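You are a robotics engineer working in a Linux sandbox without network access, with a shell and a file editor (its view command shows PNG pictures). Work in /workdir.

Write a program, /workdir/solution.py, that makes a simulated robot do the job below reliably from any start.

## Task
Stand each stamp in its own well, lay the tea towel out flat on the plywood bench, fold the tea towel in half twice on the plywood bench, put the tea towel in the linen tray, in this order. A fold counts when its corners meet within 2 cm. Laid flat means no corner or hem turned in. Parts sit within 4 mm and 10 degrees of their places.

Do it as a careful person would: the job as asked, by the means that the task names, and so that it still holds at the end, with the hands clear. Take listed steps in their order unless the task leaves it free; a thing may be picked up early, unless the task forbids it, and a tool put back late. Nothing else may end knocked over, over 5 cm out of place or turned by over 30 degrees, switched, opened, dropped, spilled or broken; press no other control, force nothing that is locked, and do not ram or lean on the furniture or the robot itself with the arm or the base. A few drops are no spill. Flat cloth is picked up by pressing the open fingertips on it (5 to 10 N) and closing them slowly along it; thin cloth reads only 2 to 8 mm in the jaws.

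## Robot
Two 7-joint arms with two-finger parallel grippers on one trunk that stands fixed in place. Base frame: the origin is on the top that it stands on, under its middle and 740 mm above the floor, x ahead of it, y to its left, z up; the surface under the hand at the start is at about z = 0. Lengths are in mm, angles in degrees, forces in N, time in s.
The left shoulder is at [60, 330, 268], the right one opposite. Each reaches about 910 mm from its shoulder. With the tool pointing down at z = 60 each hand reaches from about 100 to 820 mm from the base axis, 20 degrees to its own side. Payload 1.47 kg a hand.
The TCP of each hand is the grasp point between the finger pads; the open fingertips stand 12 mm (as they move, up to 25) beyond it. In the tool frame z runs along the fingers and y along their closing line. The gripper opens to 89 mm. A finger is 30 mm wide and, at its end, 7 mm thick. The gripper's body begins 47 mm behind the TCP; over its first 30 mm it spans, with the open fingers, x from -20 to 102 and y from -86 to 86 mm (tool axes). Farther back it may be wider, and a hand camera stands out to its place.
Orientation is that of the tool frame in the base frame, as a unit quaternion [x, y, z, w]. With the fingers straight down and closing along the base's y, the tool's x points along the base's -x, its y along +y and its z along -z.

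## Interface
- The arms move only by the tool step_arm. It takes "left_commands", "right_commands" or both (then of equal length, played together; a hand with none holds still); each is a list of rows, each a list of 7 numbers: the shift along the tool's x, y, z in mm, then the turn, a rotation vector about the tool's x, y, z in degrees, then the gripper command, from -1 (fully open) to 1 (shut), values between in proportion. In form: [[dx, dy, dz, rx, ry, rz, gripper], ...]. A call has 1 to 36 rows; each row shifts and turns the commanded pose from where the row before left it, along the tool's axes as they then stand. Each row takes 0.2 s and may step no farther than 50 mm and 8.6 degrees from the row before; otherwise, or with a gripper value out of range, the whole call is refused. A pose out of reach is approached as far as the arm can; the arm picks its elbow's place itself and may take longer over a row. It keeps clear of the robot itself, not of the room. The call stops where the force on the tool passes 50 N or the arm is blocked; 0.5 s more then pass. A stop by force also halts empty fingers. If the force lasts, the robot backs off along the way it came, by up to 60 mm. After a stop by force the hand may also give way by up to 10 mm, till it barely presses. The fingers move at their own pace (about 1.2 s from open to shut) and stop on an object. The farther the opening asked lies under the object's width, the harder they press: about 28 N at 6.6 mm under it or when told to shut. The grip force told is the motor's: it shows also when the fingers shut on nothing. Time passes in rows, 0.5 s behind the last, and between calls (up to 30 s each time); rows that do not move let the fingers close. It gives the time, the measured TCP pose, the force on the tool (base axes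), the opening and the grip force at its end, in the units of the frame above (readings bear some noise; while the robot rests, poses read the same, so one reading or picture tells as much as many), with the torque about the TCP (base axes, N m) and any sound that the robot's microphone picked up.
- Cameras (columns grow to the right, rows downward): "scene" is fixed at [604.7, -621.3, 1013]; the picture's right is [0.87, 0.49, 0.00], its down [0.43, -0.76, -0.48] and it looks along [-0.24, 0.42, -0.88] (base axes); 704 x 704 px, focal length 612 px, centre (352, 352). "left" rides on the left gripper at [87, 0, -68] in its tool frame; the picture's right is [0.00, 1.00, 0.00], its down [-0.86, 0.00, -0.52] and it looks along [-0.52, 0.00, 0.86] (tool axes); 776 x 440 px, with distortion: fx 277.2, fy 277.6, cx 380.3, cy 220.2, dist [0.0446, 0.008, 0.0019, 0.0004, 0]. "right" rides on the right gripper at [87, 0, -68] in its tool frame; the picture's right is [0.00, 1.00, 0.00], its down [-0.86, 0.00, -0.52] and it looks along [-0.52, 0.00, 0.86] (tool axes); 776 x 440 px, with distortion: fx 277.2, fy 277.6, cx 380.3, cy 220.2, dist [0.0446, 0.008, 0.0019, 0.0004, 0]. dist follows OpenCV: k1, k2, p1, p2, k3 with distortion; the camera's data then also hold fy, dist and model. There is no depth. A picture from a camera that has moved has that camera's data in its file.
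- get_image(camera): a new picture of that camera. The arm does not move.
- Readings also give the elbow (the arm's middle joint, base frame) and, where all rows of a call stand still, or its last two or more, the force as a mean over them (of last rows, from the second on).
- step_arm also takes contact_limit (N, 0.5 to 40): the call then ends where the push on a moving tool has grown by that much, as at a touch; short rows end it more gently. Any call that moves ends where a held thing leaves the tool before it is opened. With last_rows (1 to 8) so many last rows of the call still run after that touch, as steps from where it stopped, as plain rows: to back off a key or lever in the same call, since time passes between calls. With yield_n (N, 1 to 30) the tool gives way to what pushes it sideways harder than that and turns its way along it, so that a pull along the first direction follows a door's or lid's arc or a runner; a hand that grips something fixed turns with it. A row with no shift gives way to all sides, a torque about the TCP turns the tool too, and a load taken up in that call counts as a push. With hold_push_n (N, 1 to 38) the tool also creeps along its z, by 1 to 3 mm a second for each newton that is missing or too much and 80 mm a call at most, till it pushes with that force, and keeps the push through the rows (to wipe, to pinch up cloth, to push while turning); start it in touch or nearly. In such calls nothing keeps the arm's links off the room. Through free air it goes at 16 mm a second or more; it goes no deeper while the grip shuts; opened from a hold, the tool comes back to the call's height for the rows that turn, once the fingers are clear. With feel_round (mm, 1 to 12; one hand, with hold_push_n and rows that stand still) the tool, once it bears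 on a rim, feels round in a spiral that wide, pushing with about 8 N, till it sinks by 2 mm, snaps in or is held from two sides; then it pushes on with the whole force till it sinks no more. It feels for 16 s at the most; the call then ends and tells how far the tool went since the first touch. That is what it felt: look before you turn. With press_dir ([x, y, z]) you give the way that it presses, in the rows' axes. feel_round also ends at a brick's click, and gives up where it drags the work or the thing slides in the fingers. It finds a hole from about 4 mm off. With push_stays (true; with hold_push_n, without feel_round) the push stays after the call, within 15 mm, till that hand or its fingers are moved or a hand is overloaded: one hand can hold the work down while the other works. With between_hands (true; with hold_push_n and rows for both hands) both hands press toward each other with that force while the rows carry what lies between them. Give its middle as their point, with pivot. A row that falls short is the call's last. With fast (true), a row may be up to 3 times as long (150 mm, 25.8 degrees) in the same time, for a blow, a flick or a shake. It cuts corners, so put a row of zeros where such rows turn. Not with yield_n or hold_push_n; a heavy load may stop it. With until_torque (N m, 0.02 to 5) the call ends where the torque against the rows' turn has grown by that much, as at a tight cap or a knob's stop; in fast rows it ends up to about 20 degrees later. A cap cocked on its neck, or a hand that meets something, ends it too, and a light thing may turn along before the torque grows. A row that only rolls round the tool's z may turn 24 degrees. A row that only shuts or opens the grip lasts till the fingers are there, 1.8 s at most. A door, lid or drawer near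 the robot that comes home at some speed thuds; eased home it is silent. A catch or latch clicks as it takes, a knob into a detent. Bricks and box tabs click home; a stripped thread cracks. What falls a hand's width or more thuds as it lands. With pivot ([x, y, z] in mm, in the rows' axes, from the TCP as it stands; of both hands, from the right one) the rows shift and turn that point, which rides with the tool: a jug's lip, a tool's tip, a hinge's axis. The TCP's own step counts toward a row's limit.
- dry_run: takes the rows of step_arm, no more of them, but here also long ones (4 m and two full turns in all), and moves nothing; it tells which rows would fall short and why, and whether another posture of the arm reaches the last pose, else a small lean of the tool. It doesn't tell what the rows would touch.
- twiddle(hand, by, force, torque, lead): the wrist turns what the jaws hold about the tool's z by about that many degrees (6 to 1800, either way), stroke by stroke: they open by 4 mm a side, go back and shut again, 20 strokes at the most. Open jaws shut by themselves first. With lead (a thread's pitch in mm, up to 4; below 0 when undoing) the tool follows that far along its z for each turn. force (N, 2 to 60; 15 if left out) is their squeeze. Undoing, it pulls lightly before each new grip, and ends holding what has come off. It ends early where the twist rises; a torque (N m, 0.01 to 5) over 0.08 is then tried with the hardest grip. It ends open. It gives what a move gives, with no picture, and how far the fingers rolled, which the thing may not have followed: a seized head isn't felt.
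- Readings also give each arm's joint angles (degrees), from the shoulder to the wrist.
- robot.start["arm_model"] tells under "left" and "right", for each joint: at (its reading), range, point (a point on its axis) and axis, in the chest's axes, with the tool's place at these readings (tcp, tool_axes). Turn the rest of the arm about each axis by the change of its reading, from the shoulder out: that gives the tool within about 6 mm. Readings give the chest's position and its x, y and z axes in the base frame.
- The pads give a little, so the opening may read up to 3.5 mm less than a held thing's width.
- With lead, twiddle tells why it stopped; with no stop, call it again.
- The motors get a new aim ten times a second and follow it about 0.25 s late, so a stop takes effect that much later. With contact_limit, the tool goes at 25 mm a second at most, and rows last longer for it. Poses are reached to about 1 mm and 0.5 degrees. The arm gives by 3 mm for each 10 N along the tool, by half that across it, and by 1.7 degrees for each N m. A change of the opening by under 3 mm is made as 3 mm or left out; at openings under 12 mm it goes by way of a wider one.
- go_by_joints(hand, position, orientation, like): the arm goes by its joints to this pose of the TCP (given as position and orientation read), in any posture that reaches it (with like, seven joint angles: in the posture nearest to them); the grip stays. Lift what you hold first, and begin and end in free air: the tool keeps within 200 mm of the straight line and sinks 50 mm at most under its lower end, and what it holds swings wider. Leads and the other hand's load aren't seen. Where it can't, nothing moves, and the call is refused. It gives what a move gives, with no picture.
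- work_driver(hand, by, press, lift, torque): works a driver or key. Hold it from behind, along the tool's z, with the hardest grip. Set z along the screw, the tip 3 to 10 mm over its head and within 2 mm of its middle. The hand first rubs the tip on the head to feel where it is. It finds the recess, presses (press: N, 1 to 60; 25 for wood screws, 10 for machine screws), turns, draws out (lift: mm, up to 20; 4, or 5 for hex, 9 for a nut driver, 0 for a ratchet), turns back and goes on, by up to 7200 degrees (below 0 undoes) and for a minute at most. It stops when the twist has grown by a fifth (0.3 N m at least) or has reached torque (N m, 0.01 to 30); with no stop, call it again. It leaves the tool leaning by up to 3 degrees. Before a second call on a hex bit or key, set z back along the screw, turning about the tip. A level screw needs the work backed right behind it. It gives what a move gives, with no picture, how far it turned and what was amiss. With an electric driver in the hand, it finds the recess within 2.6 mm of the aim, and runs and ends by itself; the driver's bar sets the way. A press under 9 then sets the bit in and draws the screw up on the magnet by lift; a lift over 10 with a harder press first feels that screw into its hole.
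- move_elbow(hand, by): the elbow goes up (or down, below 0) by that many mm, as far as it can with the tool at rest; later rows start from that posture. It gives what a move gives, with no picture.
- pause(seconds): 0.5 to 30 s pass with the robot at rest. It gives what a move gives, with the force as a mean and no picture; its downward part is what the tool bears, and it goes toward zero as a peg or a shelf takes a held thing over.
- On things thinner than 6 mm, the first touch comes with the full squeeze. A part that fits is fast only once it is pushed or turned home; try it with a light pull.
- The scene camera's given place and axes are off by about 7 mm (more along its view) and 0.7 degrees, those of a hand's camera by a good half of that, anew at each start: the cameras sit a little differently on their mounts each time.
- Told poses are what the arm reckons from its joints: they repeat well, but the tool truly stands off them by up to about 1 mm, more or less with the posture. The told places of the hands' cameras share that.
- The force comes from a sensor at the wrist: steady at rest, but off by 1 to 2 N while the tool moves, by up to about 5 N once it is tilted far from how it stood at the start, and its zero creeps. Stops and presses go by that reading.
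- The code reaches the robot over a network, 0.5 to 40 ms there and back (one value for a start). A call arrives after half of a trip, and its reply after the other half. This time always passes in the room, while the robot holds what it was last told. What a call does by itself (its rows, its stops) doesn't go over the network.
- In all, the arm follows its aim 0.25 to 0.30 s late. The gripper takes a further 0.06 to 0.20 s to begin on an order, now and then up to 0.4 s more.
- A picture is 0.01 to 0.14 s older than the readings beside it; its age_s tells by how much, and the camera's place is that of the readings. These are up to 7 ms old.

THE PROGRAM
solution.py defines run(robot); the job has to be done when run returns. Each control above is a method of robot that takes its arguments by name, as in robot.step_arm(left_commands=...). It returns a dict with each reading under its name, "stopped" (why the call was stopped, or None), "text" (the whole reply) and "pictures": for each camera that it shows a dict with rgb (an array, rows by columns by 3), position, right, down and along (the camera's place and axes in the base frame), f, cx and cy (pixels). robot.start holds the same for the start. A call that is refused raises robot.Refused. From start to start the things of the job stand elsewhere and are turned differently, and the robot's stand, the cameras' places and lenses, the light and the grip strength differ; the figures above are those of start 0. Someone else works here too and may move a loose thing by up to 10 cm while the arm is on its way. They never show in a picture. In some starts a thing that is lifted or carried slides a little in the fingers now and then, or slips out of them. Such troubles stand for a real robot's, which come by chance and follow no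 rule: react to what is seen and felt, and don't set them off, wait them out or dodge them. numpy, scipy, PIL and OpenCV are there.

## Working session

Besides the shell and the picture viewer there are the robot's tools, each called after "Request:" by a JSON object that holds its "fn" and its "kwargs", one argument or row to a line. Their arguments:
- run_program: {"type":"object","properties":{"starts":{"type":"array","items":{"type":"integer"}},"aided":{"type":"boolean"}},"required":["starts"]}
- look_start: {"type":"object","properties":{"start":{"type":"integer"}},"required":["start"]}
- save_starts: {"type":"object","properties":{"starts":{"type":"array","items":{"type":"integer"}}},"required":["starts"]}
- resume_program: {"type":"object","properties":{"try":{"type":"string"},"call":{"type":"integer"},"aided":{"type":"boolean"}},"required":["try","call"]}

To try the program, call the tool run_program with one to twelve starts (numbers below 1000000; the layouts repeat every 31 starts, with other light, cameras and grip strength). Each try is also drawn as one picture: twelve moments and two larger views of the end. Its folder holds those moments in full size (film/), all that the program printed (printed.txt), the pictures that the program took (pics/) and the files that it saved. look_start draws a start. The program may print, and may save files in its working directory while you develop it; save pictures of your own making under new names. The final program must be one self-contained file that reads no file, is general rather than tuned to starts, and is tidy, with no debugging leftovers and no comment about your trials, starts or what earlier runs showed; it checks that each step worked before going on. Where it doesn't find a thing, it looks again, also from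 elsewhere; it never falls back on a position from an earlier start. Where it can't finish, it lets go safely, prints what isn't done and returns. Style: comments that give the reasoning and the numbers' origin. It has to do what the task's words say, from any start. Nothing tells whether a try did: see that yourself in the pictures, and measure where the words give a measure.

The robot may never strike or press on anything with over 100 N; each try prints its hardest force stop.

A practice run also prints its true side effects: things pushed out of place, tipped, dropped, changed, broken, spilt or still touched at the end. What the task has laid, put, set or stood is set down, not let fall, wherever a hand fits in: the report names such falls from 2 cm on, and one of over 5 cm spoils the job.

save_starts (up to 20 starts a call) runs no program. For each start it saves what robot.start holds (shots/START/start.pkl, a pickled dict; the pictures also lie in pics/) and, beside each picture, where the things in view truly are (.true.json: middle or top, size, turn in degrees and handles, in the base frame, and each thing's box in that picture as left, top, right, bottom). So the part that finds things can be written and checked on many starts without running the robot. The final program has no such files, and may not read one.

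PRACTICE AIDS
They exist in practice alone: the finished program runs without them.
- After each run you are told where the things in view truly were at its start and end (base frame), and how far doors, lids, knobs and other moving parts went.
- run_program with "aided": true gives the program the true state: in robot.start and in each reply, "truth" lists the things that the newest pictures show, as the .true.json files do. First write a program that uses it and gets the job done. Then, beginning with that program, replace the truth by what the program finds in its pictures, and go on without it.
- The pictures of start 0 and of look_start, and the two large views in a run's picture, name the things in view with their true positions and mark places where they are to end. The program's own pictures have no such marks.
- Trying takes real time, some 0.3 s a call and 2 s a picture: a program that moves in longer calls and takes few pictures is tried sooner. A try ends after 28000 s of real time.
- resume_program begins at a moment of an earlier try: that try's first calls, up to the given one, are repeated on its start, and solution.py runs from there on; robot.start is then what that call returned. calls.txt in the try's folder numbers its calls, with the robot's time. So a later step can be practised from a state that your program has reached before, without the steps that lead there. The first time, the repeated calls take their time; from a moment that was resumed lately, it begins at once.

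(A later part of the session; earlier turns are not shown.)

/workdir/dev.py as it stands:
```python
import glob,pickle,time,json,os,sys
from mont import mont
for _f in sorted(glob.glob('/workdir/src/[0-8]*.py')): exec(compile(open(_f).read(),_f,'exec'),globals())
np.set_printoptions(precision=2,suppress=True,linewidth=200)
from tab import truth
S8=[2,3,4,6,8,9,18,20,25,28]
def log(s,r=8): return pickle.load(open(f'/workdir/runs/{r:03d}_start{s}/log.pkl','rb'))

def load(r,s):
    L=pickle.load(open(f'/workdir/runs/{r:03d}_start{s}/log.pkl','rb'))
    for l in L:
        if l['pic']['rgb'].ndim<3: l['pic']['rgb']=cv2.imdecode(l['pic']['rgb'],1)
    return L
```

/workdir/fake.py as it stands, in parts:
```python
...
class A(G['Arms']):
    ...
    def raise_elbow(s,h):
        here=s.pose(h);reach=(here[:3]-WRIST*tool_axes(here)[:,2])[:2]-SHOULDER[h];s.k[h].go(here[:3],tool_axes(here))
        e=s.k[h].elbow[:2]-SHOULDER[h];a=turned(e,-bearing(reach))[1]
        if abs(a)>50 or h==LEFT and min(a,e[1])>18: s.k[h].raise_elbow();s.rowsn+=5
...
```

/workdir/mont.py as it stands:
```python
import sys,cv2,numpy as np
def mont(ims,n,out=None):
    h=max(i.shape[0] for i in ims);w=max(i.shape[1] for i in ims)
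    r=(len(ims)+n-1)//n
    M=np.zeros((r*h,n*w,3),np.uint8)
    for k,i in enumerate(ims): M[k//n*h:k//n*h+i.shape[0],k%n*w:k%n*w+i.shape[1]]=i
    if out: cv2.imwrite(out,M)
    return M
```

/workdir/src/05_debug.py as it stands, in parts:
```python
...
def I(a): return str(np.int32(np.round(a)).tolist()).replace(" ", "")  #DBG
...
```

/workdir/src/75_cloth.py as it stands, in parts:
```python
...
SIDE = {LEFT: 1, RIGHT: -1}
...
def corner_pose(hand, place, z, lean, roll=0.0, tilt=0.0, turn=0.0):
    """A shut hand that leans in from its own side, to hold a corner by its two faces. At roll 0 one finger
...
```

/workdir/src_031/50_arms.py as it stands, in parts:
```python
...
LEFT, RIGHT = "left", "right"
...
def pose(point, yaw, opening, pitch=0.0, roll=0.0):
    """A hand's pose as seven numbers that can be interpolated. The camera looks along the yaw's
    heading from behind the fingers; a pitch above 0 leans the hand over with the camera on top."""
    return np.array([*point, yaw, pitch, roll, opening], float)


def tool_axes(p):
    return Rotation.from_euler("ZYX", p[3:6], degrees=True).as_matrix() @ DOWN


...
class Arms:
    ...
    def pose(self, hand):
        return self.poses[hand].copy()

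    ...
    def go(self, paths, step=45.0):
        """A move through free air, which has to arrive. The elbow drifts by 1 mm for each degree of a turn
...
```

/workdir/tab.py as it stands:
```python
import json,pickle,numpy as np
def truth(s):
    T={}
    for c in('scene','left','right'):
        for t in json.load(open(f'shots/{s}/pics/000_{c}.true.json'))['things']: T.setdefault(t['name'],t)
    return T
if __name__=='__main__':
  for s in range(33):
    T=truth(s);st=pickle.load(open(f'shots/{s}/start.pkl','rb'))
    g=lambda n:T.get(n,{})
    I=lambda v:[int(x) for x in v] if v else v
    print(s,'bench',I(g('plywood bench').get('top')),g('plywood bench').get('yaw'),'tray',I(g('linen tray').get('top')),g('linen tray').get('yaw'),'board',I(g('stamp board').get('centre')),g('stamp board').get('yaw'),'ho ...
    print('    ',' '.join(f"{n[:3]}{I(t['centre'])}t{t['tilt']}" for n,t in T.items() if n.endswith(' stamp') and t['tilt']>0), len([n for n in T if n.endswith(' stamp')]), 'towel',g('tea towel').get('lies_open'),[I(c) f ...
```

View /workdir/v/a.jpg

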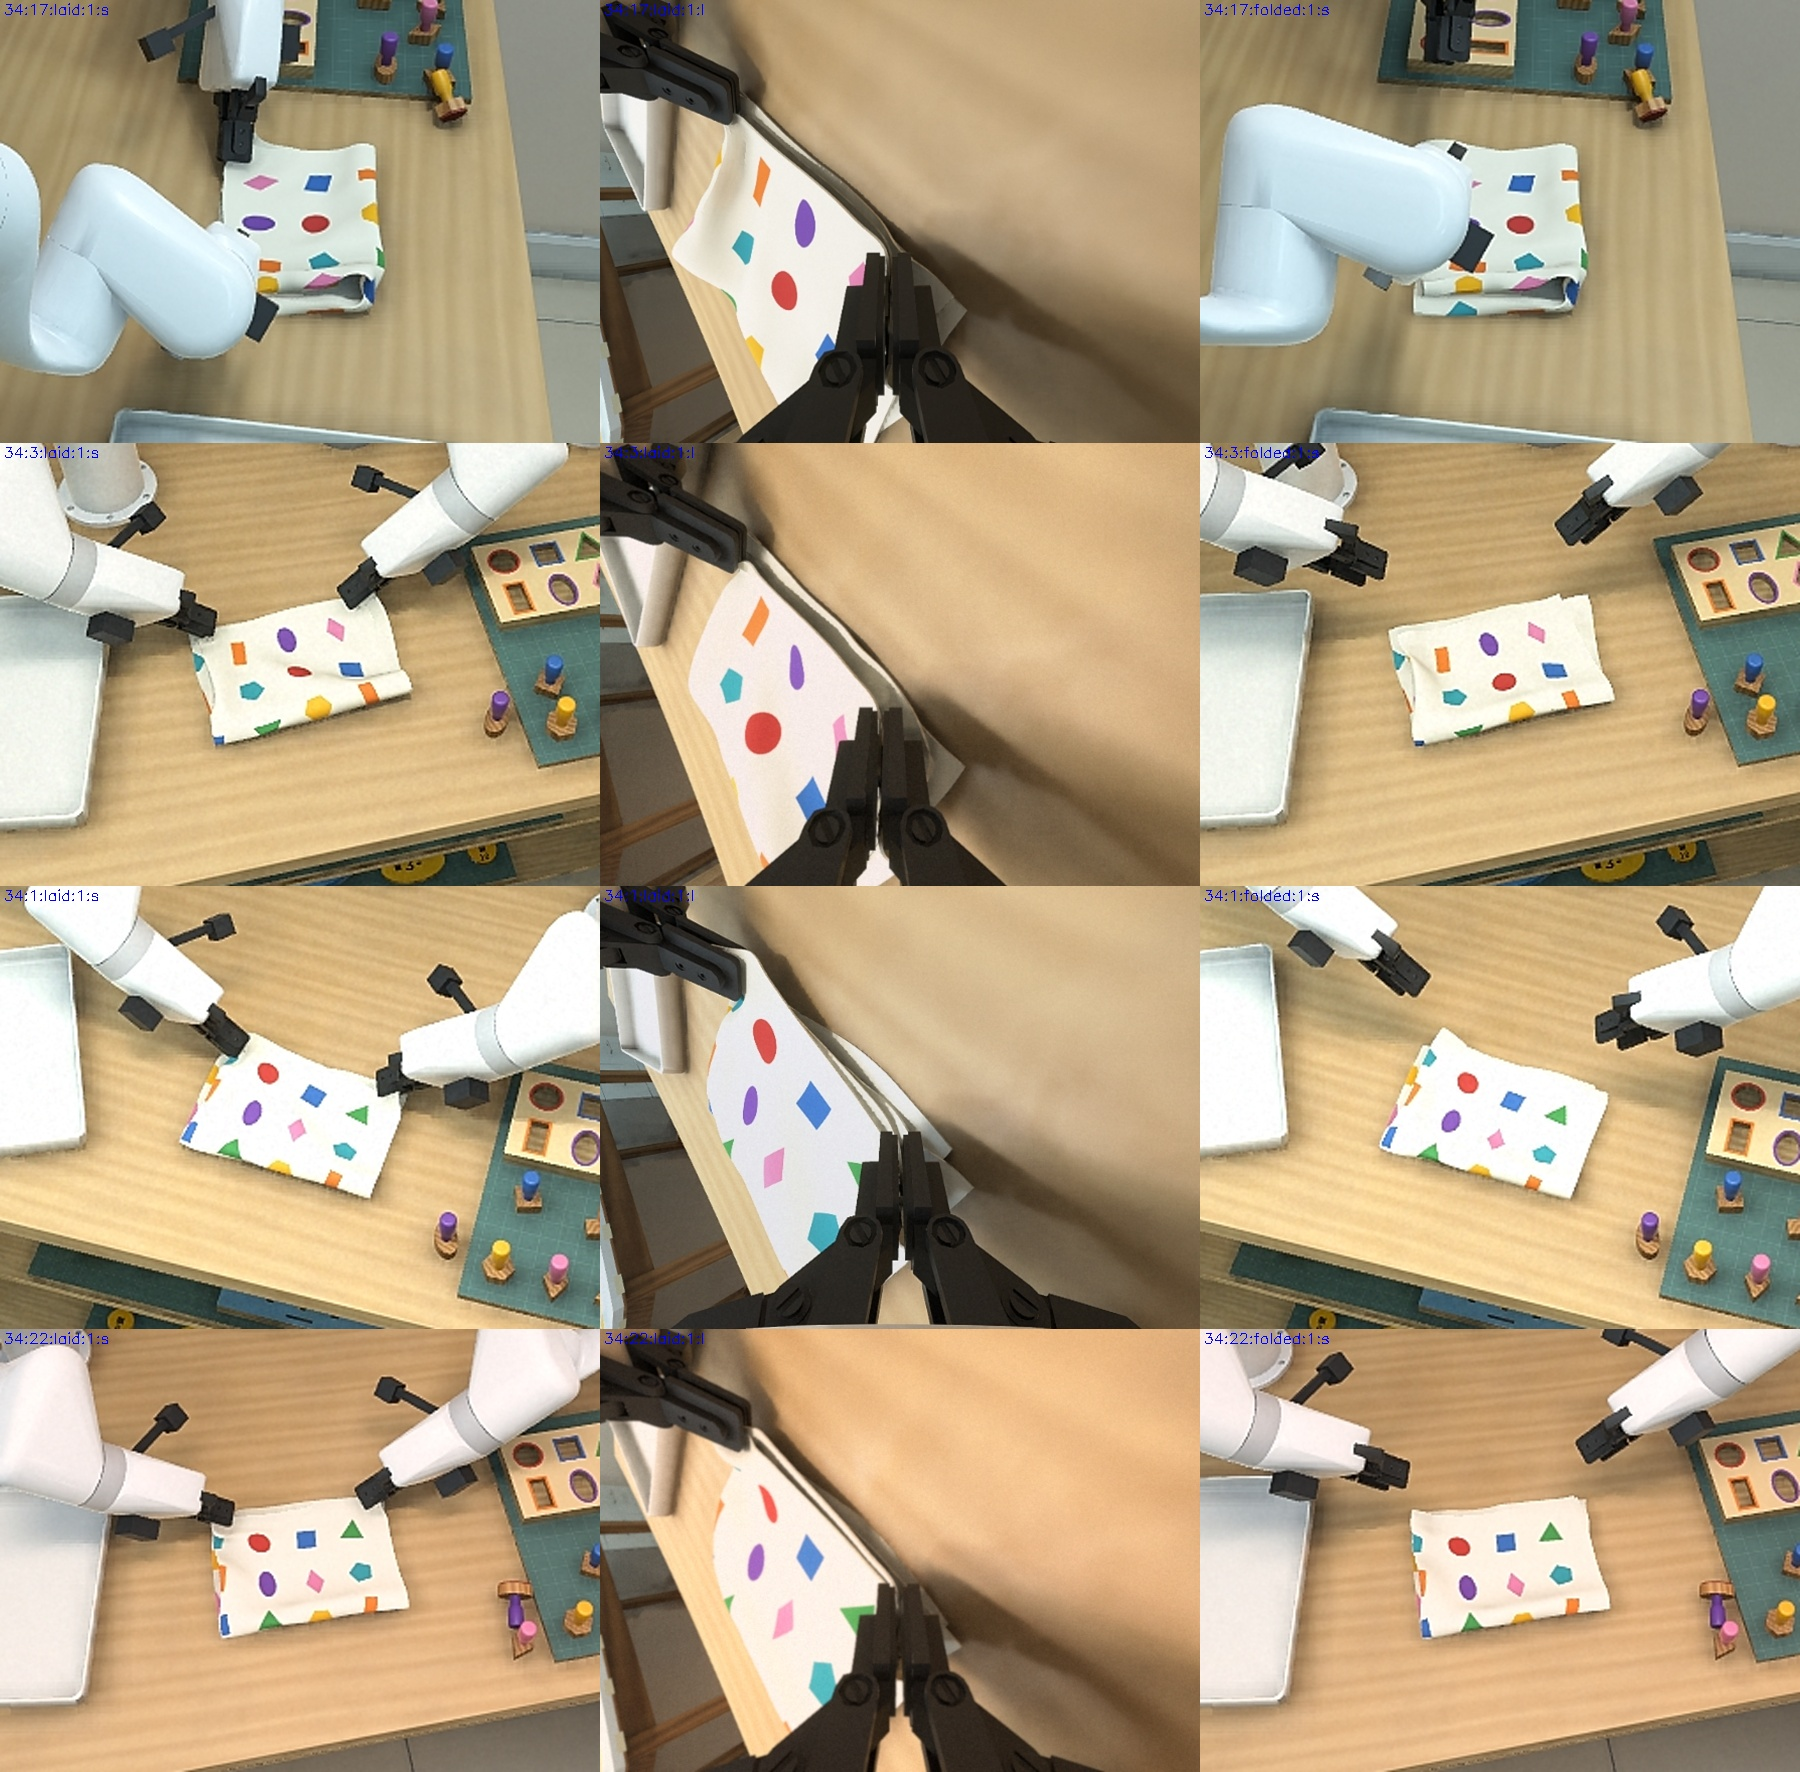

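```bash
cd /workdir; cat > w1.py <<'E'
from fake import *
def solve(h,tip,z,lean,roll,tilt=0,turn=0):
    a=A();k=a.k[h];k.rg=k.rg.copy();k.rg[6]=[-400,400];p0=a.pose(h)
    ps=[corner_pose(h,tip,130,50,60),corner_pose(h,tip,z,lean,roll,tilt,turn*SIDE[h])]
    for p in ps:
        for u in np.linspace(0,1,12): q=p0+(p-p0)*u;k.go(q[:3],tool_axes(q))
        k.raise_elbow();p0=p
    return k.q,k.elbow,tool_axes(p)
for (x,yl,yr) in [(275,10,-185),(360,10,-185),(360,-43,-238),(370,110,-90),(410,-43,-238)]:
    print('x',x,yl,yr)
    for lean,tilt,turn in [(45,0,0),(40,0,0),(35,0,0),(30,0,0),(45,15,0),(45,0,-15),(40,0,-15),(45,0,-25)]:
        l=solve(LEFT,[x,yl],17,lean,150,tilt,turn);r=solve(RIGHT,[x,yr],17,lean,150,tilt,turn)
        print('  ',lean,tilt,turn,'n',np.round(l[2][:,1],2).tolist(),'L',I(l[0]),I(l[1]),'R',I(r[0]),I(r[1]))
E
python3 w1.py
```

```text
x 275 10 -185
   45 0 0 n [-0.5, 0.61, -0.61] L [57,4,-13,158,115,35,-215] [108,277,557] R [26,-8,-26,171,73,44,-216] [75,-348,565]
   40 0 0 n [-0.5, 0.66, -0.56] L [60,3,-12,156,112,28,-208] [102,278,558] R [25,-12,-18,173,72,38,-209] [55,-350,565]
   35 0 0 n [-0.5, 0.71, -0.5] L [62,3,-10,155,106,22,-199] [98,277,558] R [25,-15,-12,174,70,33,-201] [40,-352,564]
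   30 0 0 n [-0.5, 0.75, -0.43] L [63,3,-7,154,97,17,-188] [96,275,558] R [26,-17,-8,174,66,29,-192] [30,-353,563]
   45 15 0 n [-0.64, 0.61, -0.46] L [52,8,-16,153,94,45,-193] [127,266,551] R [14,1,-16,163,61,53,-199] [115,-331,561]
   45 0 -15 n [-0.32, 0.72, -0.61] L [55,7,-16,153,93,42,-211] [123,267,552] R [23,-1,-23,164,60,51,-218] [107,-332,562]
   40 0 -15 n [-0.31, 0.77, -0.56] L [57,6,-15,153,90,36,-205] [114,271,555] R [23,-6,-19,166,58,45,-212] [86,-337,565]
   45 0 -25 n [-0.19, 0.77, -0.61] L [51,10,-15,149,81,48,-211] [136,259,547] R [20,3,-19,158,53,55,-219] [126,-324,558]
x 360 10 -185
   45 0 0 n [-0.5, 0.61, -0.61] L [46,12,-12,146,100,39,-208] [147,256,543] R [33,7,-32,155,74,51,-215] [140,-312,554]
   40 0 0 n [-0.5, 0.66, -0.56] L [47,11,-10,145,96,33,-201] [140,257,545] R [36,3,-32,156,71,44,-209] [125,-317,558]
   35 0 0 n [-0.5, 0.71, -0.5] L [48,11,-8,145,89,27,-193] [136,257,546] R [38,0,-29,157,68,38,-202] [113,-321,561]
   30 0 0 n [-0.5, 0.75, -0.43] L [48,10,-5,144,80,23,-182] [133,256,547] R [39,-2,-26,158,63,32,-194] [105,-324,562]
   45 15 0 n [-0.64, 0.61, -0.46] L [39,17,-11,140,83,49,-188] [171,253,533] R [19,13,-21,147,61,59,-197] [172,-311,543]
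   45 0 -15 n [-0.32, 0.72, -0.61] L [39,16,-10,140,81,47,-206] [168,254,535] R [23,12,-23,147,61,58,-216] [166,-308,545]
   40 0 -15 n [-0.31, 0.77, -0.56] L [41,14,-9,140,77,41,-200] [159,255,539] R [28,8,-25,149,59,52,-211] [149,-308,551]
   45 0 -25 n [-0.19, 0.77, -0.61] L [35,19,-7,135,70,52,-206] [184,253,527] R [18,15,-18,142,53,61,-217] [182,-307,538]
x 360 -43 -238
   45 0 0 n [-0.5, 0.61, -0.61] L [48,16,-6,140,105,35,-206] [154,236,535] R [26,8,-37,154,66,56,-217] [147,-322,552]
   40 0 0 n [-0.5, 0.66, -0.56] L [48,16,-4,139,99,29,-198] [149,236,536] R [32,4,-39,155,63,49,-211] [129,-326,558]
   35 0 0 n [-0.5, 0.71, -0.5] L [47,15,-1,138,91,23,-188] [147,236,537] R [35,0,-38,157,59,42,-205] [113,-332,561]
   30 0 0 n [-0.5, 0.75, -0.43] L [47,15,2,138,79,19,-176] [145,236,537] R [36,-3,-34,159,54,36,-197] [101,-337,563]
   45 15 0 n [-0.64, 0.61, -0.46] L [42,20,-6,135,87,45,-184] [176,235,525] R [11,14,-23,145,54,63,-199] [179,-326,541]
   45 0 -15 n [-0.32, 0.72, -0.61] L [40,20,-4,135,84,43,-203] [175,237,527] R [16,13,-26,146,54,61,-219] [173,-322,543]
   40 0 -15 n [-0.31, 0.77, -0.56] L [42,18,-2,135,80,37,-196] [167,238,530] R [22,9,-29,148,52,56,-215] [154,-319,550]
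   45 0 -25 n [-0.19, 0.77, -0.61] L [37,22,-3,130,73,48,-202] [190,236,519] R [11,16,-20,140,47,65,-220] [188,-322,537]
x 370 110 -90
   45 0 0 n [-0.5, 0.61, -0.61] L [36,9,-21,152,86,46,-211] [146,291,550] R [44,10,-25,151,89,46,-211] [145,-279,549]
   40 0 0 n [-0.5, 0.66, -0.56] L [38,6,-19,152,83,40,-205] [135,293,554] R [47,8,-24,151,86,39,-205] [135,-281,552]
   35 0 0 n [-0.5, 0.71, -0.5] L [40,5,-17,152,79,34,-198] [127,294,556] R [49,6,-22,151,81,33,-197] [128,-283,554]
   30 0 0 n [-0.5, 0.75, -0.43] L [41,4,-15,152,72,29,-190] [121,294,557] R [50,5,-20,151,75,28,-189] [123,-284,555]
   45 15 0 n [-0.64, 0.61, -0.46] L [27,14,-16,144,71,55,-192] [175,288,539] R [34,15,-19,143,74,55,-192] [173,-275,538]
   45 0 -15 n [-0.32, 0.72, -0.61] L [28,13,-16,144,70,53,-211] [170,287,541] R [35,14,-19,144,73,53,-211] [168,-275,540]
   40 0 -15 n [-0.31, 0.77, -0.56] L [32,11,-16,146,67,48,-206] [156,287,546] R [39,12,-20,145,70,47,-206] [155,-276,545]
   45 0 -25 n [-0.19, 0.77, -0.61] L [24,17,-12,139,60,57,-212] [186,285,534] R [30,17,-15,138,63,57,-211] [185,-273,532]
x 410 -43 -238
   45 0 0 n [-0.5, 0.61, -0.61] L [37,21,-1,133,96,35,-201] [183,238,523] R [20,15,-30,144,66,59,-214] [180,-314,540]
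   40 0 0 n [-0.5, 0.66, -0.56] L [38,20,2,132,90,30,-193] [179,237,525] R [28,12,-34,146,65,53,-210] [165,-308,546]
   35 0 0 n [-0.5, 0.71, -0.5] L [38,20,4,131,81,25,-183] [175,236,526] R [34,9,-37,147,62,47,-205] [151,-306,550]
   30 0 0 n [-0.5, 0.75, -0.43] L [38,20,5,131,69,21,-171] [173,235,527] R [40,7,-39,149,58,42,-199] [140,-306,554]
   45 15 0 n [-0.64, 0.61, -0.46] L [33,25,-2,127,80,46,-180] [205,238,511] R [10,20,-20,135,55,66,-196] [208,-323,526]
   45 0 -15 n [-0.32, 0.72, -0.61] L [31,25,1,127,77,44,-199] [205,241,512] R [12,19,-21,136,54,64,-216] [203,-320,529]
   40 0 -15 n [-0.31, 0.77, -0.56] L [33,23,2,127,72,39,-192] [197,240,516] R [18,16,-25,138,53,59,-213] [188,-311,536]
   45 0 -25 n [-0.19, 0.77, -0.61] L [29,28,1,121,66,50,-198] [220,240,503] R [8,22,-17,130,47,68,-217] [217,-322,521]
```

```bash
cd /workdir; cat > p1.py <<'E'
from dev import *
r=int(sys.argv[1])
for s in map(int,sys.argv[2].split(',')):
    L=load(r,s);k=[i for i,l in enumerate(L) if l.get('tag')=='folded']
    if not k: continue
    print('start',s)
    for l in L[k[0]-1:]:
        t=l['truth'].get('tea towel')
        if t and l.get('tag') in ('laid','folded','F1','out','held','apex','check','F2','T','overtray') :
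            c=np.array(t['own_corners']);print('  %-8s %s t=%d 01:%s 32:%s   c0 %s c3 %s'%(l['tag'],l['cam'][0],l['now']['time'],I(c[1]-c[0]),I(c[2]-c[3]),I(c[0]),I(c[3])))
        if l.get('tag')=='S': break
E
python3 p1.py 34 0,17,1,22,3
```

```text
start 0
  laid     l t=362 01:[13,-1,-31] 32:[16,5,-31]   c0 [572,-194,32] c3 [578,107,32]
  folded   s t=368 01:[-5,0,-5] 32:[3,-2,-1]   c0 [590,-195,6] c3 [591,114,2]
  F1       l t=374 01:[-5,0,-5] 32:[3,-2,-1]   c0 [590,-195,6] c3 [591,114,2]
  F1       l t=405 01:[2,-6,-5] 32:[1,4,-1]   c0 [534,82,6] c3 [230,41,2]
  out      l t=428 01:[-3,-7,-10] 32:[2,3,-1]   c0 [627,59,1] c3 [317,66,2]
  held     s t=440 01:[2,-8,-7] 32:[1,4,-1]   c0 [625,56,23] c3 [318,66,2]
  apex     l t=446 01:[0,-11,-2] 32:[1,4,-1]   c0 [513,53,160] c3 [318,64,2]
  check    l t=451 01:[-1,-11,-3] 32:[1,4,-1]   c0 [353,68,79] c3 [308,63,2]
  laid     s t=458 01:[-5,-10,-5] 32:[1,3,-1]   c0 [327,69,40] c3 [308,64,2]
  laid     l t=458 01:[-5,-10,-5] 32:[1,3,-1]   c0 [327,69,40] c3 [308,64,2]
  folded   s t=466 01:[-2,-17,0] 32:[1,4,-1]   c0 [317,83,6] c3 [309,65,2]
  F2       l t=481 01:[-2,-17,0] 32:[1,4,-1]   c0 [317,83,6] c3 [309,65,2]
  F2       l t=509 01:[-17,5,0] 32:[4,-2,-1]   c0 [580,-3,6] c3 [563,9,2]
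  out      l t=538 01:[-17,1,5] 32:[1,0,-9]   c0 [635,26,1] c3 [617,34,2]
  held     s t=550 01:[-16,-2,1] 32:[3,-1,-2]   c0 [634,19,23] c3 [613,26,28]
  overtray l t=560 01:[-13,2,-7] 32:[5,-2,3]   c0 [257,-396,273] c3 [238,-384,266]
  F2       l t=594 01:[4,-1,-2] 32:[12,4,4]   c0 [228,19,3] c3 [247,35,2]
  F2       l t=629 01:[-5,2,-5] 32:[-14,-45,1]   c0 [628,2,3] c3 [622,-28,0]
  F2       l t=657 01:[-5,3,-5] 32:[-14,-43,1]   c0 [637,17,-3] c3 [630,-13,-1]
start 17
  laid     l t=292 01:[3,-3,-26] 32:[17,5,-28]   c0 [623,-270,27] c3 [628,28,29]
  folded   s t=298 01:[-5,0,0] 32:[9,2,-19]   c0 [631,-273,1] c3 [636,31,20]
  F1       l t=304 01:[-5,0,0] 32:[9,2,-19]   c0 [631,-273,1] c3 [636,31,20]
  F1       l t=336 01:[3,-6,0] 32:[2,7,-1]   c0 [585,13,1] c3 [281,-32,2]
  out      l t=360 01:[0,-5,-2] 32:[3,6,-1]   c0 [674,-43,-8] c3 [368,-37,2]
  held     s t=372 01:[3,-8,-7] 32:[2,7,-1]   c0 [675,-47,19] c3 [370,-37,2]
  apex     l t=379 01:[1,-13,-2] 32:[2,7,-1]   c0 [564,-48,160] c3 [368,-38,2]
  check    l t=384 01:[-2,-13,-2] 32:[2,7,-1]   c0 [392,-35,77] c3 [359,-38,2]
  laid     s t=389 01:[-7,-11,-5] 32:[1,7,-2]   c0 [373,-34,38] c3 [361,-37,3]
  laid     l t=389 01:[-7,-11,-5] 32:[1,7,-2]   c0 [373,-34,38] c3 [361,-37,3]
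  folded   s t=397 01:[1,-18,-1] 32:[1,7,-1]   c0 [357,-22,10] c3 [361,-37,2]
  F2       l t=416 01:[1,-18,-1] 32:[1,7,-1]   c0 [357,-22,10] c3 [361,-37,2]
  F2       l t=444 01:[-19,2,-1] 32:[7,-2,-1]   c0 [634,-97,10] c3 [617,-97,2]
  out      l t=495 01:[-19,-2,6] 32:[4,-1,-8]   c0 [688,-71,2] c3 [671,-74,-1]
  held     s t=507 01:[-18,-2,-1] 32:[6,-1,-1]   c0 [687,-78,24] c3 [669,-78,20]
  overtray l t=516 01:[-10,7,-14] 32:[5,-5,4]   c0 [322,-354,281] c3 [314,-347,266]
  laid     s t=526 01:[-14,-1,-7] 32:[8,0,2]   c0 [528,-356,48] c3 [514,-356,39]
  T        r t=545 01:[-16,0,-1] 32:[8,-4,-1]   c0 [551,-346,11] c3 [535,-344,6]
start 1
  laid     l t=373 01:[21,1,-32] 32:[15,-6,-28]   c0 [616,157,33] c3 [629,-144,29]
  folded   s t=379 01:[0,4,-6] 32:[6,4,-1]   c0 [637,154,7] c3 [638,-154,2]
  F1       l t=385 01:[0,4,-6] 32:[6,4,-1]   c0 [637,154,7] c3 [638,-154,2]
  F1       l t=419 01:[-3,-3,0] 32:[-4,5,-1]   c0 [279,71,1] c3 [581,129,2]
  out      l t=445 01:[-6,-8,0] 32:[-4,6,-3]   c0 [366,104,1] c3 [675,102,-2]
  held     s t=457 01:[-7,-11,0] 32:[-9,9,6]   c0 [382,117,1] c3 [678,95,10]
  apex     l t=464 01:[-7,-12,0] 32:[1,12,1]   c0 [381,117,1] c3 [565,95,151]
  check    l t=468 01:[-5,-13,0] 32:[2,12,4]   c0 [377,118,1] c3 [416,105,66]
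  laid     s t=474 01:[-7,-17,0] 32:[4,8,7]   c0 [379,121,1] c3 [388,106,27]
  laid     l t=474 01:[-7,-17,0] 32:[4,8,7]   c0 [379,121,1] c3 [388,106,27]
  folded   s t=482 01:[-6,-17,0] 32:[5,8,-1]   c0 [377,119,1] c3 [379,113,4]
  F2       l t=497 01:[-6,-17,0] 32:[5,8,-1]   c0 [377,119,1] c3 [379,113,4]
  F2       l t=525 01:[-17,7,0] 32:[8,-7,-1]   c0 [622,66,1] c3 [615,65,4]
  out      l t=553 01:[-18,3,2] 32:[9,-5,-2]   c0 [676,85,-1] c3 [670,82,3]
  held     s t=567 01:[-10,10,-13] 32:[12,-6,-3]   c0 [672,83,14] c3 [672,79,13]
  overtray l t=577 01:[119,-85,-145] 32:[13,-11,4]   c0 [312,-328,260] c3 [311,-332,256]
  laid     s t=585 01:[18,-109,-35] 32:[17,1,-5]   c0 [497,-252,40] c3 [499,-256,35]
  T        r t=605 01:[13,-132,0] 32:[16,-9,1]   c0 [502,-229,5] c3 [502,-235,7]
start 22
  laid     l t=359 01:[8,4,-30] 32:[14,-7,-29]   c0 [629,111,31] c3 [634,-189,30]
  folded   s t=364 01:[-10,2,-1] 32:[1,-1,-2]   c0 [647,113,2] c3 [647,-195,3]
  F1       l t=372 01:[-10,2,-1] 32:[1,-1,-2]   c0 [647,113,2] c3 [647,-195,3]
  F1       l t=403 01:[-1,-11,-1] 32:[1,2,-2]   c0 [283,46,2] c3 [584,98,3]
  out      l t=428 01:[-3,-10,-1] 32:[1,2,-2]   c0 [367,79,2] c3 [671,74,-4]
  held     s t=441 01:[-3,-10,-2] 32:[-1,3,1]   c0 [374,84,3] c3 [677,68,11]
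  apex     l t=447 01:[-2,-10,-1] 32:[1,3,1]   c0 [374,85,2] c3 [566,65,152]
  check    l t=452 01:[-2,-11,-1] 32:[1,3,2]   c0 [373,86,2] c3 [399,70,67]
  laid     s t=457 01:[-2,-11,-2] 32:[0,2,2]   c0 [374,86,3] c3 [381,74,28]
  laid     l t=457 01:[-2,-11,-2] 32:[0,2,2]   c0 [374,86,3] c3 [381,74,28]
  folded   s t=465 01:[-1,-10,-1] 32:[4,4,2]   c0 [373,85,2] c3 [366,71,4]
  F2       l t=479 01:[-1,-10,-1] 32:[4,4,2]   c0 [373,85,2] c3 [366,71,4]
  F2       l t=507 01:[-10,3,-1] 32:[2,-4,2]   c0 [631,27,2] c3 [619,35,4]
  out      l t=535 01:[-11,0,0] 32:[3,-3,1]   c0 [685,49,-3] c3 [672,54,4]
  held     s t=547 01:[-12,0,0] 32:[7,-5,-3]   c0 [684,42,22] c3 [670,46,27]
  overtray l t=556 01:[-4,6,-8] 32:[3,-10,2]   c0 [308,-273,275] c3 [301,-260,270]
  laid     s t=565 01:[-10,2,-4] 32:[10,-6,-2]   c0 [511,-310,42] c3 [496,-305,43]
  T        r t=584 01:[-9,4,-1] 32:[4,-10,2]   c0 [532,-301,6] c3 [518,-292,8]
start 3
  laid     l t=349 01:[0,-3,-30] 32:[17,12,-18]   c0 [573,-261,31] c3 [581,31,19]
  folded   s t=355 01:[-13,3,0] 32:[10,9,-2]   c0 [586,-267,1] c3 [588,34,3]
  F1       l t=361 01:[-13,3,0] 32:[10,9,-2]   c0 [586,-267,1] c3 [588,34,3]
  F1       l t=394 01:[0,-13,0] 32:[-11,9,-2]   c0 [543,12,1] c3 [250,-32,3]
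  out      l t=418 01:[-1,-12,1] 32:[-9,10,-2]   c0 [625,-42,-11] c3 [330,-40,3]
  held     s t=430 01:[0,-13,-9] 32:[-9,10,-2]   c0 [627,-41,23] c3 [330,-40,3]
  F1       l t=442 01:[1,-13,2] 32:[-9,10,-2]   c0 [624,-36,-12] c3 [330,-40,3]
  F1       l t=469 01:[0,-15,0] 32:[-9,11,-2]   c0 [559,-46,1] c3 [261,-52,3]
  out      l t=493 01:[1,-13,2] 32:[-9,10,-2]   c0 [623,-41,-10] c3 [327,-48,3]
  held     s t=505 01:[1,-14,-10] 32:[-9,10,-2]   c0 [624,-44,22] c3 [328,-47,3]
  apex     l t=512 01:[0,-18,-6] 32:[-10,10,-2]   c0 [516,-44,158] c3 [327,-48,3]
  check    l t=516 01:[-3,-16,-7] 32:[-10,9,-2]   c0 [350,-39,76] c3 [321,-47,3]
  laid     s t=522 01:[-6,-14,-9] 32:[-10,10,-2]   c0 [326,-41,42] c3 [320,-48,3]
  laid     l t=522 01:[-7,-14,-9] 32:[-10,10,-2]   c0 [326,-41,42] c3 [320,-48,3]
  folded   s t=530 01:[-8,-32,-2] 32:[-10,10,-2]   c0 [321,-21,18] c3 [320,-48,3]
  F2       l t=545 01:[-8,-32,-2] 32:[-10,10,-2]   c0 [321,-21,18] c3 [320,-48,3]
  F2       l t=575 01:[-30,14,-2] 32:[11,8,-2]   c0 [592,-108,17] c3 [566,-100,3]
  out      l t=624 01:[-30,6,16] 32:[1,10,-12]   c0 [648,-78,-8] c3 [618,-78,-6]
  held     s t=637 01:[-32,2,2] 32:[1,3,0]   c0 [646,-84,23] c3 [627,-79,26]
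  overtray l t=646 01:[-18,20,-15] 32:[3,0,2]   c0 [275,-361,279] c3 [267,-347,272]
  laid     s t=656 01:[-30,6,-8] 32:[2,2,1]   c0 [440,-386,47] c3 [422,-379,45]
  T        r t=675 01:[-29,6,1] 32:[4,0,-2]   c0 [458,-377,12] c3 [443,-368,7]
```

```bash
cd /workdir; for s in 0 17 3 22; do echo == $s; awk '/EXP slant/{n++; print} n>=1 && n<3 && /EXP hover/{c=6} c>0{c--; if ($1=="t") print}' runs/034_start$s/notes.txt | cut -c1-260 | head -12; done; grep -h "EXP slant\|hang slant\|EXP F1 " runs/031_start*/printed.txt | head -70
```

```text
== 0
EXP slant 22.2 true 23.2 [441,438,308,304] 209.6
     t 224.3 #100 l[544.1, 58.8, 26.7, -209.3, 0.0, 0.0] w29.5 F[0.0, 0.2, 0.8] E[241, 243, 487] r[186.1, -170.2, 28.5, -128.6, -9.9, -0.3] w29.5 F[0.5, 0.2, 1.0] E[11, -346, 561] stopped in row 5 (right hand): the force on the tool changed by as much as was a
     t 225.6 #101 l[544.9, 58.2, 26.2, -209.3, 0.3, -0.1] w29.5 F[-0.1, 0.3, 4.8] E[241, 243, 487] r[186.5, -169.9, 28.4, -128.6, -9.8, -0.3] w29.5 F[0.2, -0.5, 3.0] E[11, -346, 561] 
     t 229.1 #102 l[553.3, 63.3, 26.2, -209.4, -0.2, 0.2] w30.1 F[-1.6, -1.1, 4.8] E[247, 244, 484] r[178.2, -175.7, 28.7, -128.4, -12.8, 0.3] w29.5 F[1.6, 0.9, 3.4] E[11, -345, 560] 
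     t 230.7 #103 l[553.4, 63.9, 57.3, -209.4, -0.3, 0.2] w29.5 F[0.1, 0.3, 0.1] E[236, 249, 494] r[177.8, -176.0, 60.4, -128.4, -12.8, 0.3] w29.5 F[0.0, 0.0, 0.1] E[-24, -374, 550] 
     t 234.1 #104 l[485.1, 133.7, 251.8, -223.0, -0.0, -0.0] w56.0 F[0.1, 0.2, -0.1] E[102, 310, 561] r[368.9, -291.2, 287.6, -160.2, -0.1, 0.0] w56.0 F[0.3, 0.0, 0.1] E[-50, -357, 543] 
EXP slant 0.3 true -0.7 [431,436,310,306] 237.8
     t 251.5 #112 l[552.4, 62.0, 26.7, -208.6, -0.1, -0.2] w29.5 F[-0.1, 0.3, 0.6] E[244, 240, 483] r[187.8, -172.2, 28.4, -129.2, -11.1, -0.2] w30.4 F[0.1, 0.3, 1.2] E[12, -341, 561] stopped in row 5 (right hand): the force on the tool changed by as much as w
     t 252.8 #113 l[553.8, 61.3, 26.3, -208.5, 0.2, -0.3] w29.5 F[-0.5, 0.8, 5.2] E[244, 240, 483] r[187.5, -172.1, 28.2, -129.2, -11.0, -0.1] w30.4 F[0.2, -0.2, 4.4] E[10, -341, 561] 
     t 255.1 #114 l[556.4, 64.3, 26.1, -208.7, -0.1, 0.3] w30.1 F[-1.7, -1.1, 5.3] E[246, 242, 483] r[182.9, -176.4, 28.5, -129.2, -11.6, 0.1] w30.4 F[0.7, 1.2, 3.1] E[7, -344, 561] 
     t 256.7 #115 l[556.4, 64.9, 57.2, -208.7, -0.1, 0.2] w29.5 F[-0.1, 0.2, -0.1] E[235, 248, 494] r[182.7, -176.7, 60.0, -129.2, -11.7, 0.0] w30.4 F[0.2, 0.1, 0.2] E[-28, -372, 549] 
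     t 259.9 #116 l[486.9, 134.2, 252.0, -222.6, 0.0, -0.0] w56.0 F[0.2, 0.1, 0.1] E[104, 310, 562] r[368.9, -291.2, 287.8, -160.7, -0.1, 0.0] w56.3 F[0.1, 0.1, 0.3] E[-51, -354, 542] 
== 17
EXP slant 18.6 true 23.1 [439,435,309,303] 201.7
     t 215.8 #96 l[596.7, -0.8, 27.1, -211.6, -0.2, 0.1] w30.0 F[-0.1, -0.4, 0.8] E[281, 222, 436] r[236.6, -230.8, 28.7, -150.9, -9.8, -0.3] w30.0 F[-0.2, 0.6, 0.0] E[8, -331, 561] stopped in row 5 (left hand): the force on the tool changed by as much as was 
     t 217.2 #97 l[597.2, -1.0, 26.7, -211.6, 0.1, -0.1] w30.0 F[-0.6, 0.2, 5.8] E[281, 222, 436] r[237.3, -230.7, 28.0, -150.9, -9.9, 0.1] w30.4 F[-0.9, 0.2, 6.0] E[10, -330, 561] 
     t 220.4 #98 l[605.7, 4.8, 26.3, -211.8, 0.2, 0.3] w30.4 F[-2.5, -0.5, 6.1] E[285, 225, 433] r[229.3, -236.8, 28.0, -151.2, -12.8, -0.4] w30.0 F[1.6, 1.3, 4.2] E[12, -328, 561] 
     t 222.0 #99 l[605.6, 5.2, 57.4, -211.8, 0.2, 0.3] w30.0 F[-0.6, 0.2, -0.2] E[277, 229, 445] r[228.7, -237.1, 59.7, -151.2, -12.9, -0.4] w30.0 F[-0.1, 0.7, -0.2] E[-32, -344, 551] 
     t 225.6 #100 l[400.1, 220.3, 299.5, -240.0, -0.1, 0.0] w88.8 F[-0.3, -0.2, -0.3] E[-10, 336, 557] r[380.0, -429.7, 379.6, -200.0, -0.0, 0.1] w88.8 F[-0.4, 0.6, -0.4] E[-25, -321, 553] 
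EXP slant -3.9 true -1.9 [430,434,312,306] 227.7
     t 240.7 #107 l[590.0, -12.4, 24.7, -183.7, 0.0, 0.0] w50.0 F[-0.1, -0.1, 0.7] E[279, 216, 435] r[574.9, -237.3, 24.4, -183.7, 0.1, 0.1] w50.4 F[-0.2, 0.4, 0.7] E[242, -311, 503] 
     t 242.1 #108 l[591.1, -12.5, 24.6, -183.7, 0.1, -0.0] w50.0 F[-1.4, -0.3, 4.5] E[279, 216, 435] r[575.3, -237.0, 23.6, -183.6, 0.1, 0.3] w50.4 F[-1.7, 0.3, 5.1] E[243, -310, 502] 
     t 244.7 #109 l[633.4, -4.6, 24.6, -180.2, -0.1, 0.0] w50.0 F[-1.7, -0.8, 4.5] E[298, 214, 404] r[634.4, -228.2, 23.7, -179.9, 0.0, 0.0] w50.8 F[-2.0, 1.0, 6.1] E[278, -307, 468] 
     t 246.2 #110 l[633.4, -4.2, 55.8, -180.2, -0.1, 0.0] w50.0 F[-0.4, -0.3, 0.1] E[291, 217, 417] r[634.1, -228.2, 54.8, -179.9, -0.0, -0.0] w50.0 F[-0.3, 0.8, -0.4] E[266, -310, 481] 
     t 248.6 #111 l[633.8, 122.3, 151.5, -179.9, -0.0, 25.0] w74.3 F[-0.4, 0.2, -0.6] E[245, 326, 501] r[633.9, -354.4, 151.4, -180.0, -0.0, -25.0] w75.2 F[-0.1, 0.9, -0.6] E[236, -386, 502] 
== 3
EXP slant 24.8 true 28.4 [438,432,304,305] 204.3
     t 218.1 #98 l[538.5, 0.4, 26.9, -214.4, -0.3, -0.0] w29.4 F[-0.7, 0.2, 0.7] E[248, 221, 471] r[195.6, -237.3, 29.8, -145.1, -20.2, -0.1] w30.4 F[-0.6, 0.1, 2.5] E[8, -328, 561] stopped in row 5 (right hand): the force on the tool changed by as much as was
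     t 219.4 #99 l[539.3, 0.4, 26.3, -214.6, 0.1, -0.1] w29.4 F[-0.8, 0.3, 5.0] E[248, 221, 471] r[195.4, -237.4, 29.6, -145.2, -19.9, 0.0] w30.4 F[0.0, 0.6, 4.1] E[8, -327, 561] 
     t 223.2 #100 l[549.1, 6.7, 26.2, -214.7, 0.0, 0.1] w30.1 F[-2.2, -1.4, 5.0] E[251, 223, 469] r[185.8, -243.4, 29.7, -146.0, -22.9, 0.4] w30.4 F[0.3, 0.1, 7.5] E[12, -327, 562] 
     t 224.8 #101 l[549.1, 7.3, 57.5, -214.7, -0.0, 0.1] w29.4 F[-0.1, -0.3, 0.0] E[242, 230, 480] r[185.4, -243.6, 61.2, -146.0, -23.0, 0.3] w30.4 F[-0.5, 0.0, 0.4] E[-27, -343, 552] 
     t 229.0 #102 l[400.0, 220.3, 299.4, -239.9, 0.0, 0.0] w89.0 F[-0.1, -0.2, 0.2] E[-6, 349, 557] r[380.3, -430.2, 379.3, -200.0, -0.1, -0.0] w89.0 F[-0.4, 0.3, 0.9] E[-21, -319, 553] 
EXP slant 2.0 true 8.5 [423,420,301,307] 231.3
     t 245.2 #109 l[541.1, 9.0, 26.8, -213.8, -0.1, -0.1] w30.1 F[-0.4, -0.2, 1.1] E[247, 222, 474] r[196.8, -237.8, 30.0, -145.8, -19.1, -0.2] w30.1 F[-0.7, 0.0, 1.7] E[5, -329, 561] stopped in row 5 (right hand): the force on the tool changed by as much as w
     t 246.5 #110 l[542.0, 8.6, 26.4, -213.8, -0.0, -0.1] w30.1 F[-1.5, 0.4, 4.9] E[247, 221, 472] r[197.0, -237.5, 29.8, -145.8, -19.0, -0.1] w30.4 F[-1.0, -0.4, 4.7] E[6, -330, 561] 
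     t 249.0 #111 l[546.2, 11.0, 26.2, -213.8, 0.0, 0.0] w30.1 F[-2.3, -1.3, 4.8] E[249, 224, 472] r[192.3, -241.7, 29.3, -146.1, -20.7, -0.3] w30.4 F[0.1, 0.6, 6.8] E[8, -329, 561] 
     t 250.6 #112 l[546.2, 11.7, 57.3, -213.8, -0.1, 0.0] w30.1 F[-0.4, -0.1, -0.2] E[240, 229, 483] r[192.2, -241.8, 60.8, -146.1, -20.8, -0.3] w30.1 F[-0.6, -0.3, 0.4] E[-31, -344, 551] 
     t 254.6 #113 l[399.9, 220.4, 299.2, -240.0, 0.0, -0.0] w89.0 F[-0.4, -0.3, -0.3] E[-8, 352, 557] r[380.0, -429.8, 379.8, -200.0, 0.0, 0.1] w88.3 F[-0.1, -0.2, 0.8] E[-25, -319, 553] 
== 22
EXP slant 26.9 true 25.0 [439,438,307,309] 220.0
     t 233.7 #106 l[239.5, 101.2, 27.2, -231.8, -0.1, -0.1] w30.4 F[0.1, 0.0, 0.0] E[59, 304, 565] r[589.1, -144.1, 27.0, -160.7, -0.3, -0.1] w30.0 F[-0.1, 0.4, 0.6] E[250, -253, 484] stopped in row 5 (right hand): the force on the tool changed by as much as w
     t 235.0 #107 l[240.1, 100.7, 26.5, -232.0, 0.0, 0.0] w30.4 F[-1.4, 0.1, 6.0] E[60, 305, 565] r[590.5, -143.6, 26.4, -160.7, -0.1, -0.0] w30.0 F[-1.0, 0.7, 4.9] E[250, -253, 483] 
     t 238.5 #108 l[229.8, 107.9, 26.6, -231.8, 0.3, -0.2] w30.4 F[1.8, 0.2, 6.5] E[48, 311, 564] r[599.9, -150.7, 26.3, -160.7, 0.1, -0.1] w30.4 F[-2.1, 1.9, 5.3] E[255, -255, 479] 
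     t 240.1 #109 l[229.3, 108.5, 57.8, -231.8, 0.2, -0.1] w30.4 F[0.1, 0.3, -0.2] E[12, 337, 562] r[600.0, -151.4, 57.5, -160.7, 0.1, -0.1] w30.0 F[-0.3, 1.1, -0.2] E[244, -260, 491] 
     t 244.1 #110 l[400.0, 220.2, 299.4, -239.9, -0.0, 0.0] w88.8 F[0.1, 0.3, 0.0] E[-4, 353, 557] r[379.9, -430.4, 379.6, -200.0, 0.0, -0.0] w88.8 F[-0.3, 0.9, -0.1] E[-33, -357, 549] 
EXP slant -1.1 true -1.9 [430,435,310,310] 246.1
     t 259.8 #118 l[238.9, 105.0, 26.9, -231.4, -0.1, 0.0] w30.0 F[-0.1, 0.5, 1.2] E[58, 308, 564] r[598.4, -148.9, 26.8, -161.2, 0.0, 0.0] w30.0 F[-0.4, 0.7, 0.8] E[256, -258, 479] stopped in row 5 (left hand): the force on the tool changed by as much as was 
     t 261.1 #119 l[239.1, 104.9, 26.7, -231.4, -0.1, 0.0] w30.4 F[1.2, 0.7, 3.4] E[57, 307, 564] r[599.1, -148.8, 26.4, -161.4, 0.2, 0.2] w30.4 F[-0.7, 0.8, 4.4] E[256, -258, 479] 
     t 263.2 #120 l[235.6, 107.3, 26.3, -231.6, 0.3, 0.0] w30.0 F[1.6, -0.3, 5.1] E[53, 310, 565] r[603.6, -150.9, 26.1, -161.2, 0.0, -0.2] w30.4 F[-2.1, 1.3, 5.8] E[259, -259, 478] 
     t 264.7 #121 l[235.2, 107.7, 58.0, -231.6, 0.2, 0.0] w30.0 F[0.1, 0.4, -0.1] E[16, 335, 563] r[603.4, -151.6, 57.3, -161.3, -0.0, -0.2] w30.0 F[-0.1, 0.6, -0.3] E[247, -263, 490] 
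     t 268.8 #122 l[399.7, 220.0, 299.7, -240.0, -0.0, -0.1] w88.8 F[0.3, 0.2, 0.0] E[-6, 355, 557] r[380.0, -430.0, 379.9, -200.0, -0.1, 0.0] w88.3 F[0.0, 0.7, 0.3] E[-29, -349, 551] 
EXP hang slant 22.1
EXP hang slant 19.3
EXP slant 21.0 true 18.7 [438,438,309,307] 609.1
EXP slant 6.0 true 0.9 [437,433,309,310] 634.0
EXP hang slant 9.6
EXP F1 left [11,-5,-2] right [-9,-2,1]
EXP hang slant 23.8
EXP slant 23.7 true 23.1 [437,435,306,301] 550.4
EXP slant 1.6 true 2.5 [433,434,309,306] 576.6
EXP hang slant 8.1
EXP F1 left [-4,2,2] right [4,12,25]
EXP hang slant 20.3
EXP slant 17.3 true 18.7 [439,436,308,306] 479.2
EXP slant 4.3 true 4.4 [435,438,311,308] 505.8
EXP hang slant 13.1
EXP F1 left [-3,2,2] right [10,-1,0]
EXP hang slant 22.3
EXP slant 22.0 true 24.6 [437,437,307,306] 490.0
EXP slant 4.7 true 3.4 [433,438,311,308] 517.9
EXP hang slant 7.1
EXP F1 left [-1,1,2] right [7,-2,1]
EXP hang slant 26.3
EXP hang slant 27.3
EXP slant 21.3 true 20.8 [439,441,311,308] 668.5
EXP slant 2.4 true 0.8 [437,434,308,313] 694.0
EXP hang slant 7.9
EXP F1 left [-6,5,1] right [7,1,0]
EXP hang slant 24.0
EXP slant 22.6 true 23.5 [439,437,308,304] 519.3
EXP slant 4.4 true 5.1 [436,435,310,309] 543.9
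EXP hang slant 11.4
EXP F1 left [8,-1,0] right [-7,-1,1]
EXP hang slant 35.3
EXP slant 26.5 true 26.4 [438,428,305,302] 515.7
EXP slant 4.7 true 5.6 [431,425,308,304] 543.7
EXP hang slant 24.2
EXP F1 left [-17,-8,3] right [1,-5,3]
EXP hang slant 29.1
EXP slant 26.5 true 14.9 [438,437,309,304] 799.6
EXP slant 4.4 true -2.6 [435,431,310,306] 824.0
EXP hang slant 4.0
EXP F1 left [8,-6,10] right [-6,-3,1]
EXP hang slant 37.1
EXP hang slant 29.7
EXP slant 24.1 true 28.9 [439,416,306,303] 707.4
EXP slant 7.2 true 7.0 [435,426,309,304] 735.5
EXP slant 1.3 true -0.1 [430,425,309,301] 762.2
EXP hang slant 6.6
EXP F1 left [0,0,4] right [12,1,5]
EXP hang slant 27.7
EXP slant 21.7 true 20.9 [439,436,309,306] 521.2
EXP slant 4.0 true 3.3 [433,435,312,306] 546.2
EXP hang slant 9.4
EXP F1 left [-3,5,9] right [16,4,4]
```

```bash
cd /workdir; python3 v1.py 34:0:3-7 34:3:3-7 34:18:5-7 34:17:3-5
```

```text
(no output)
```

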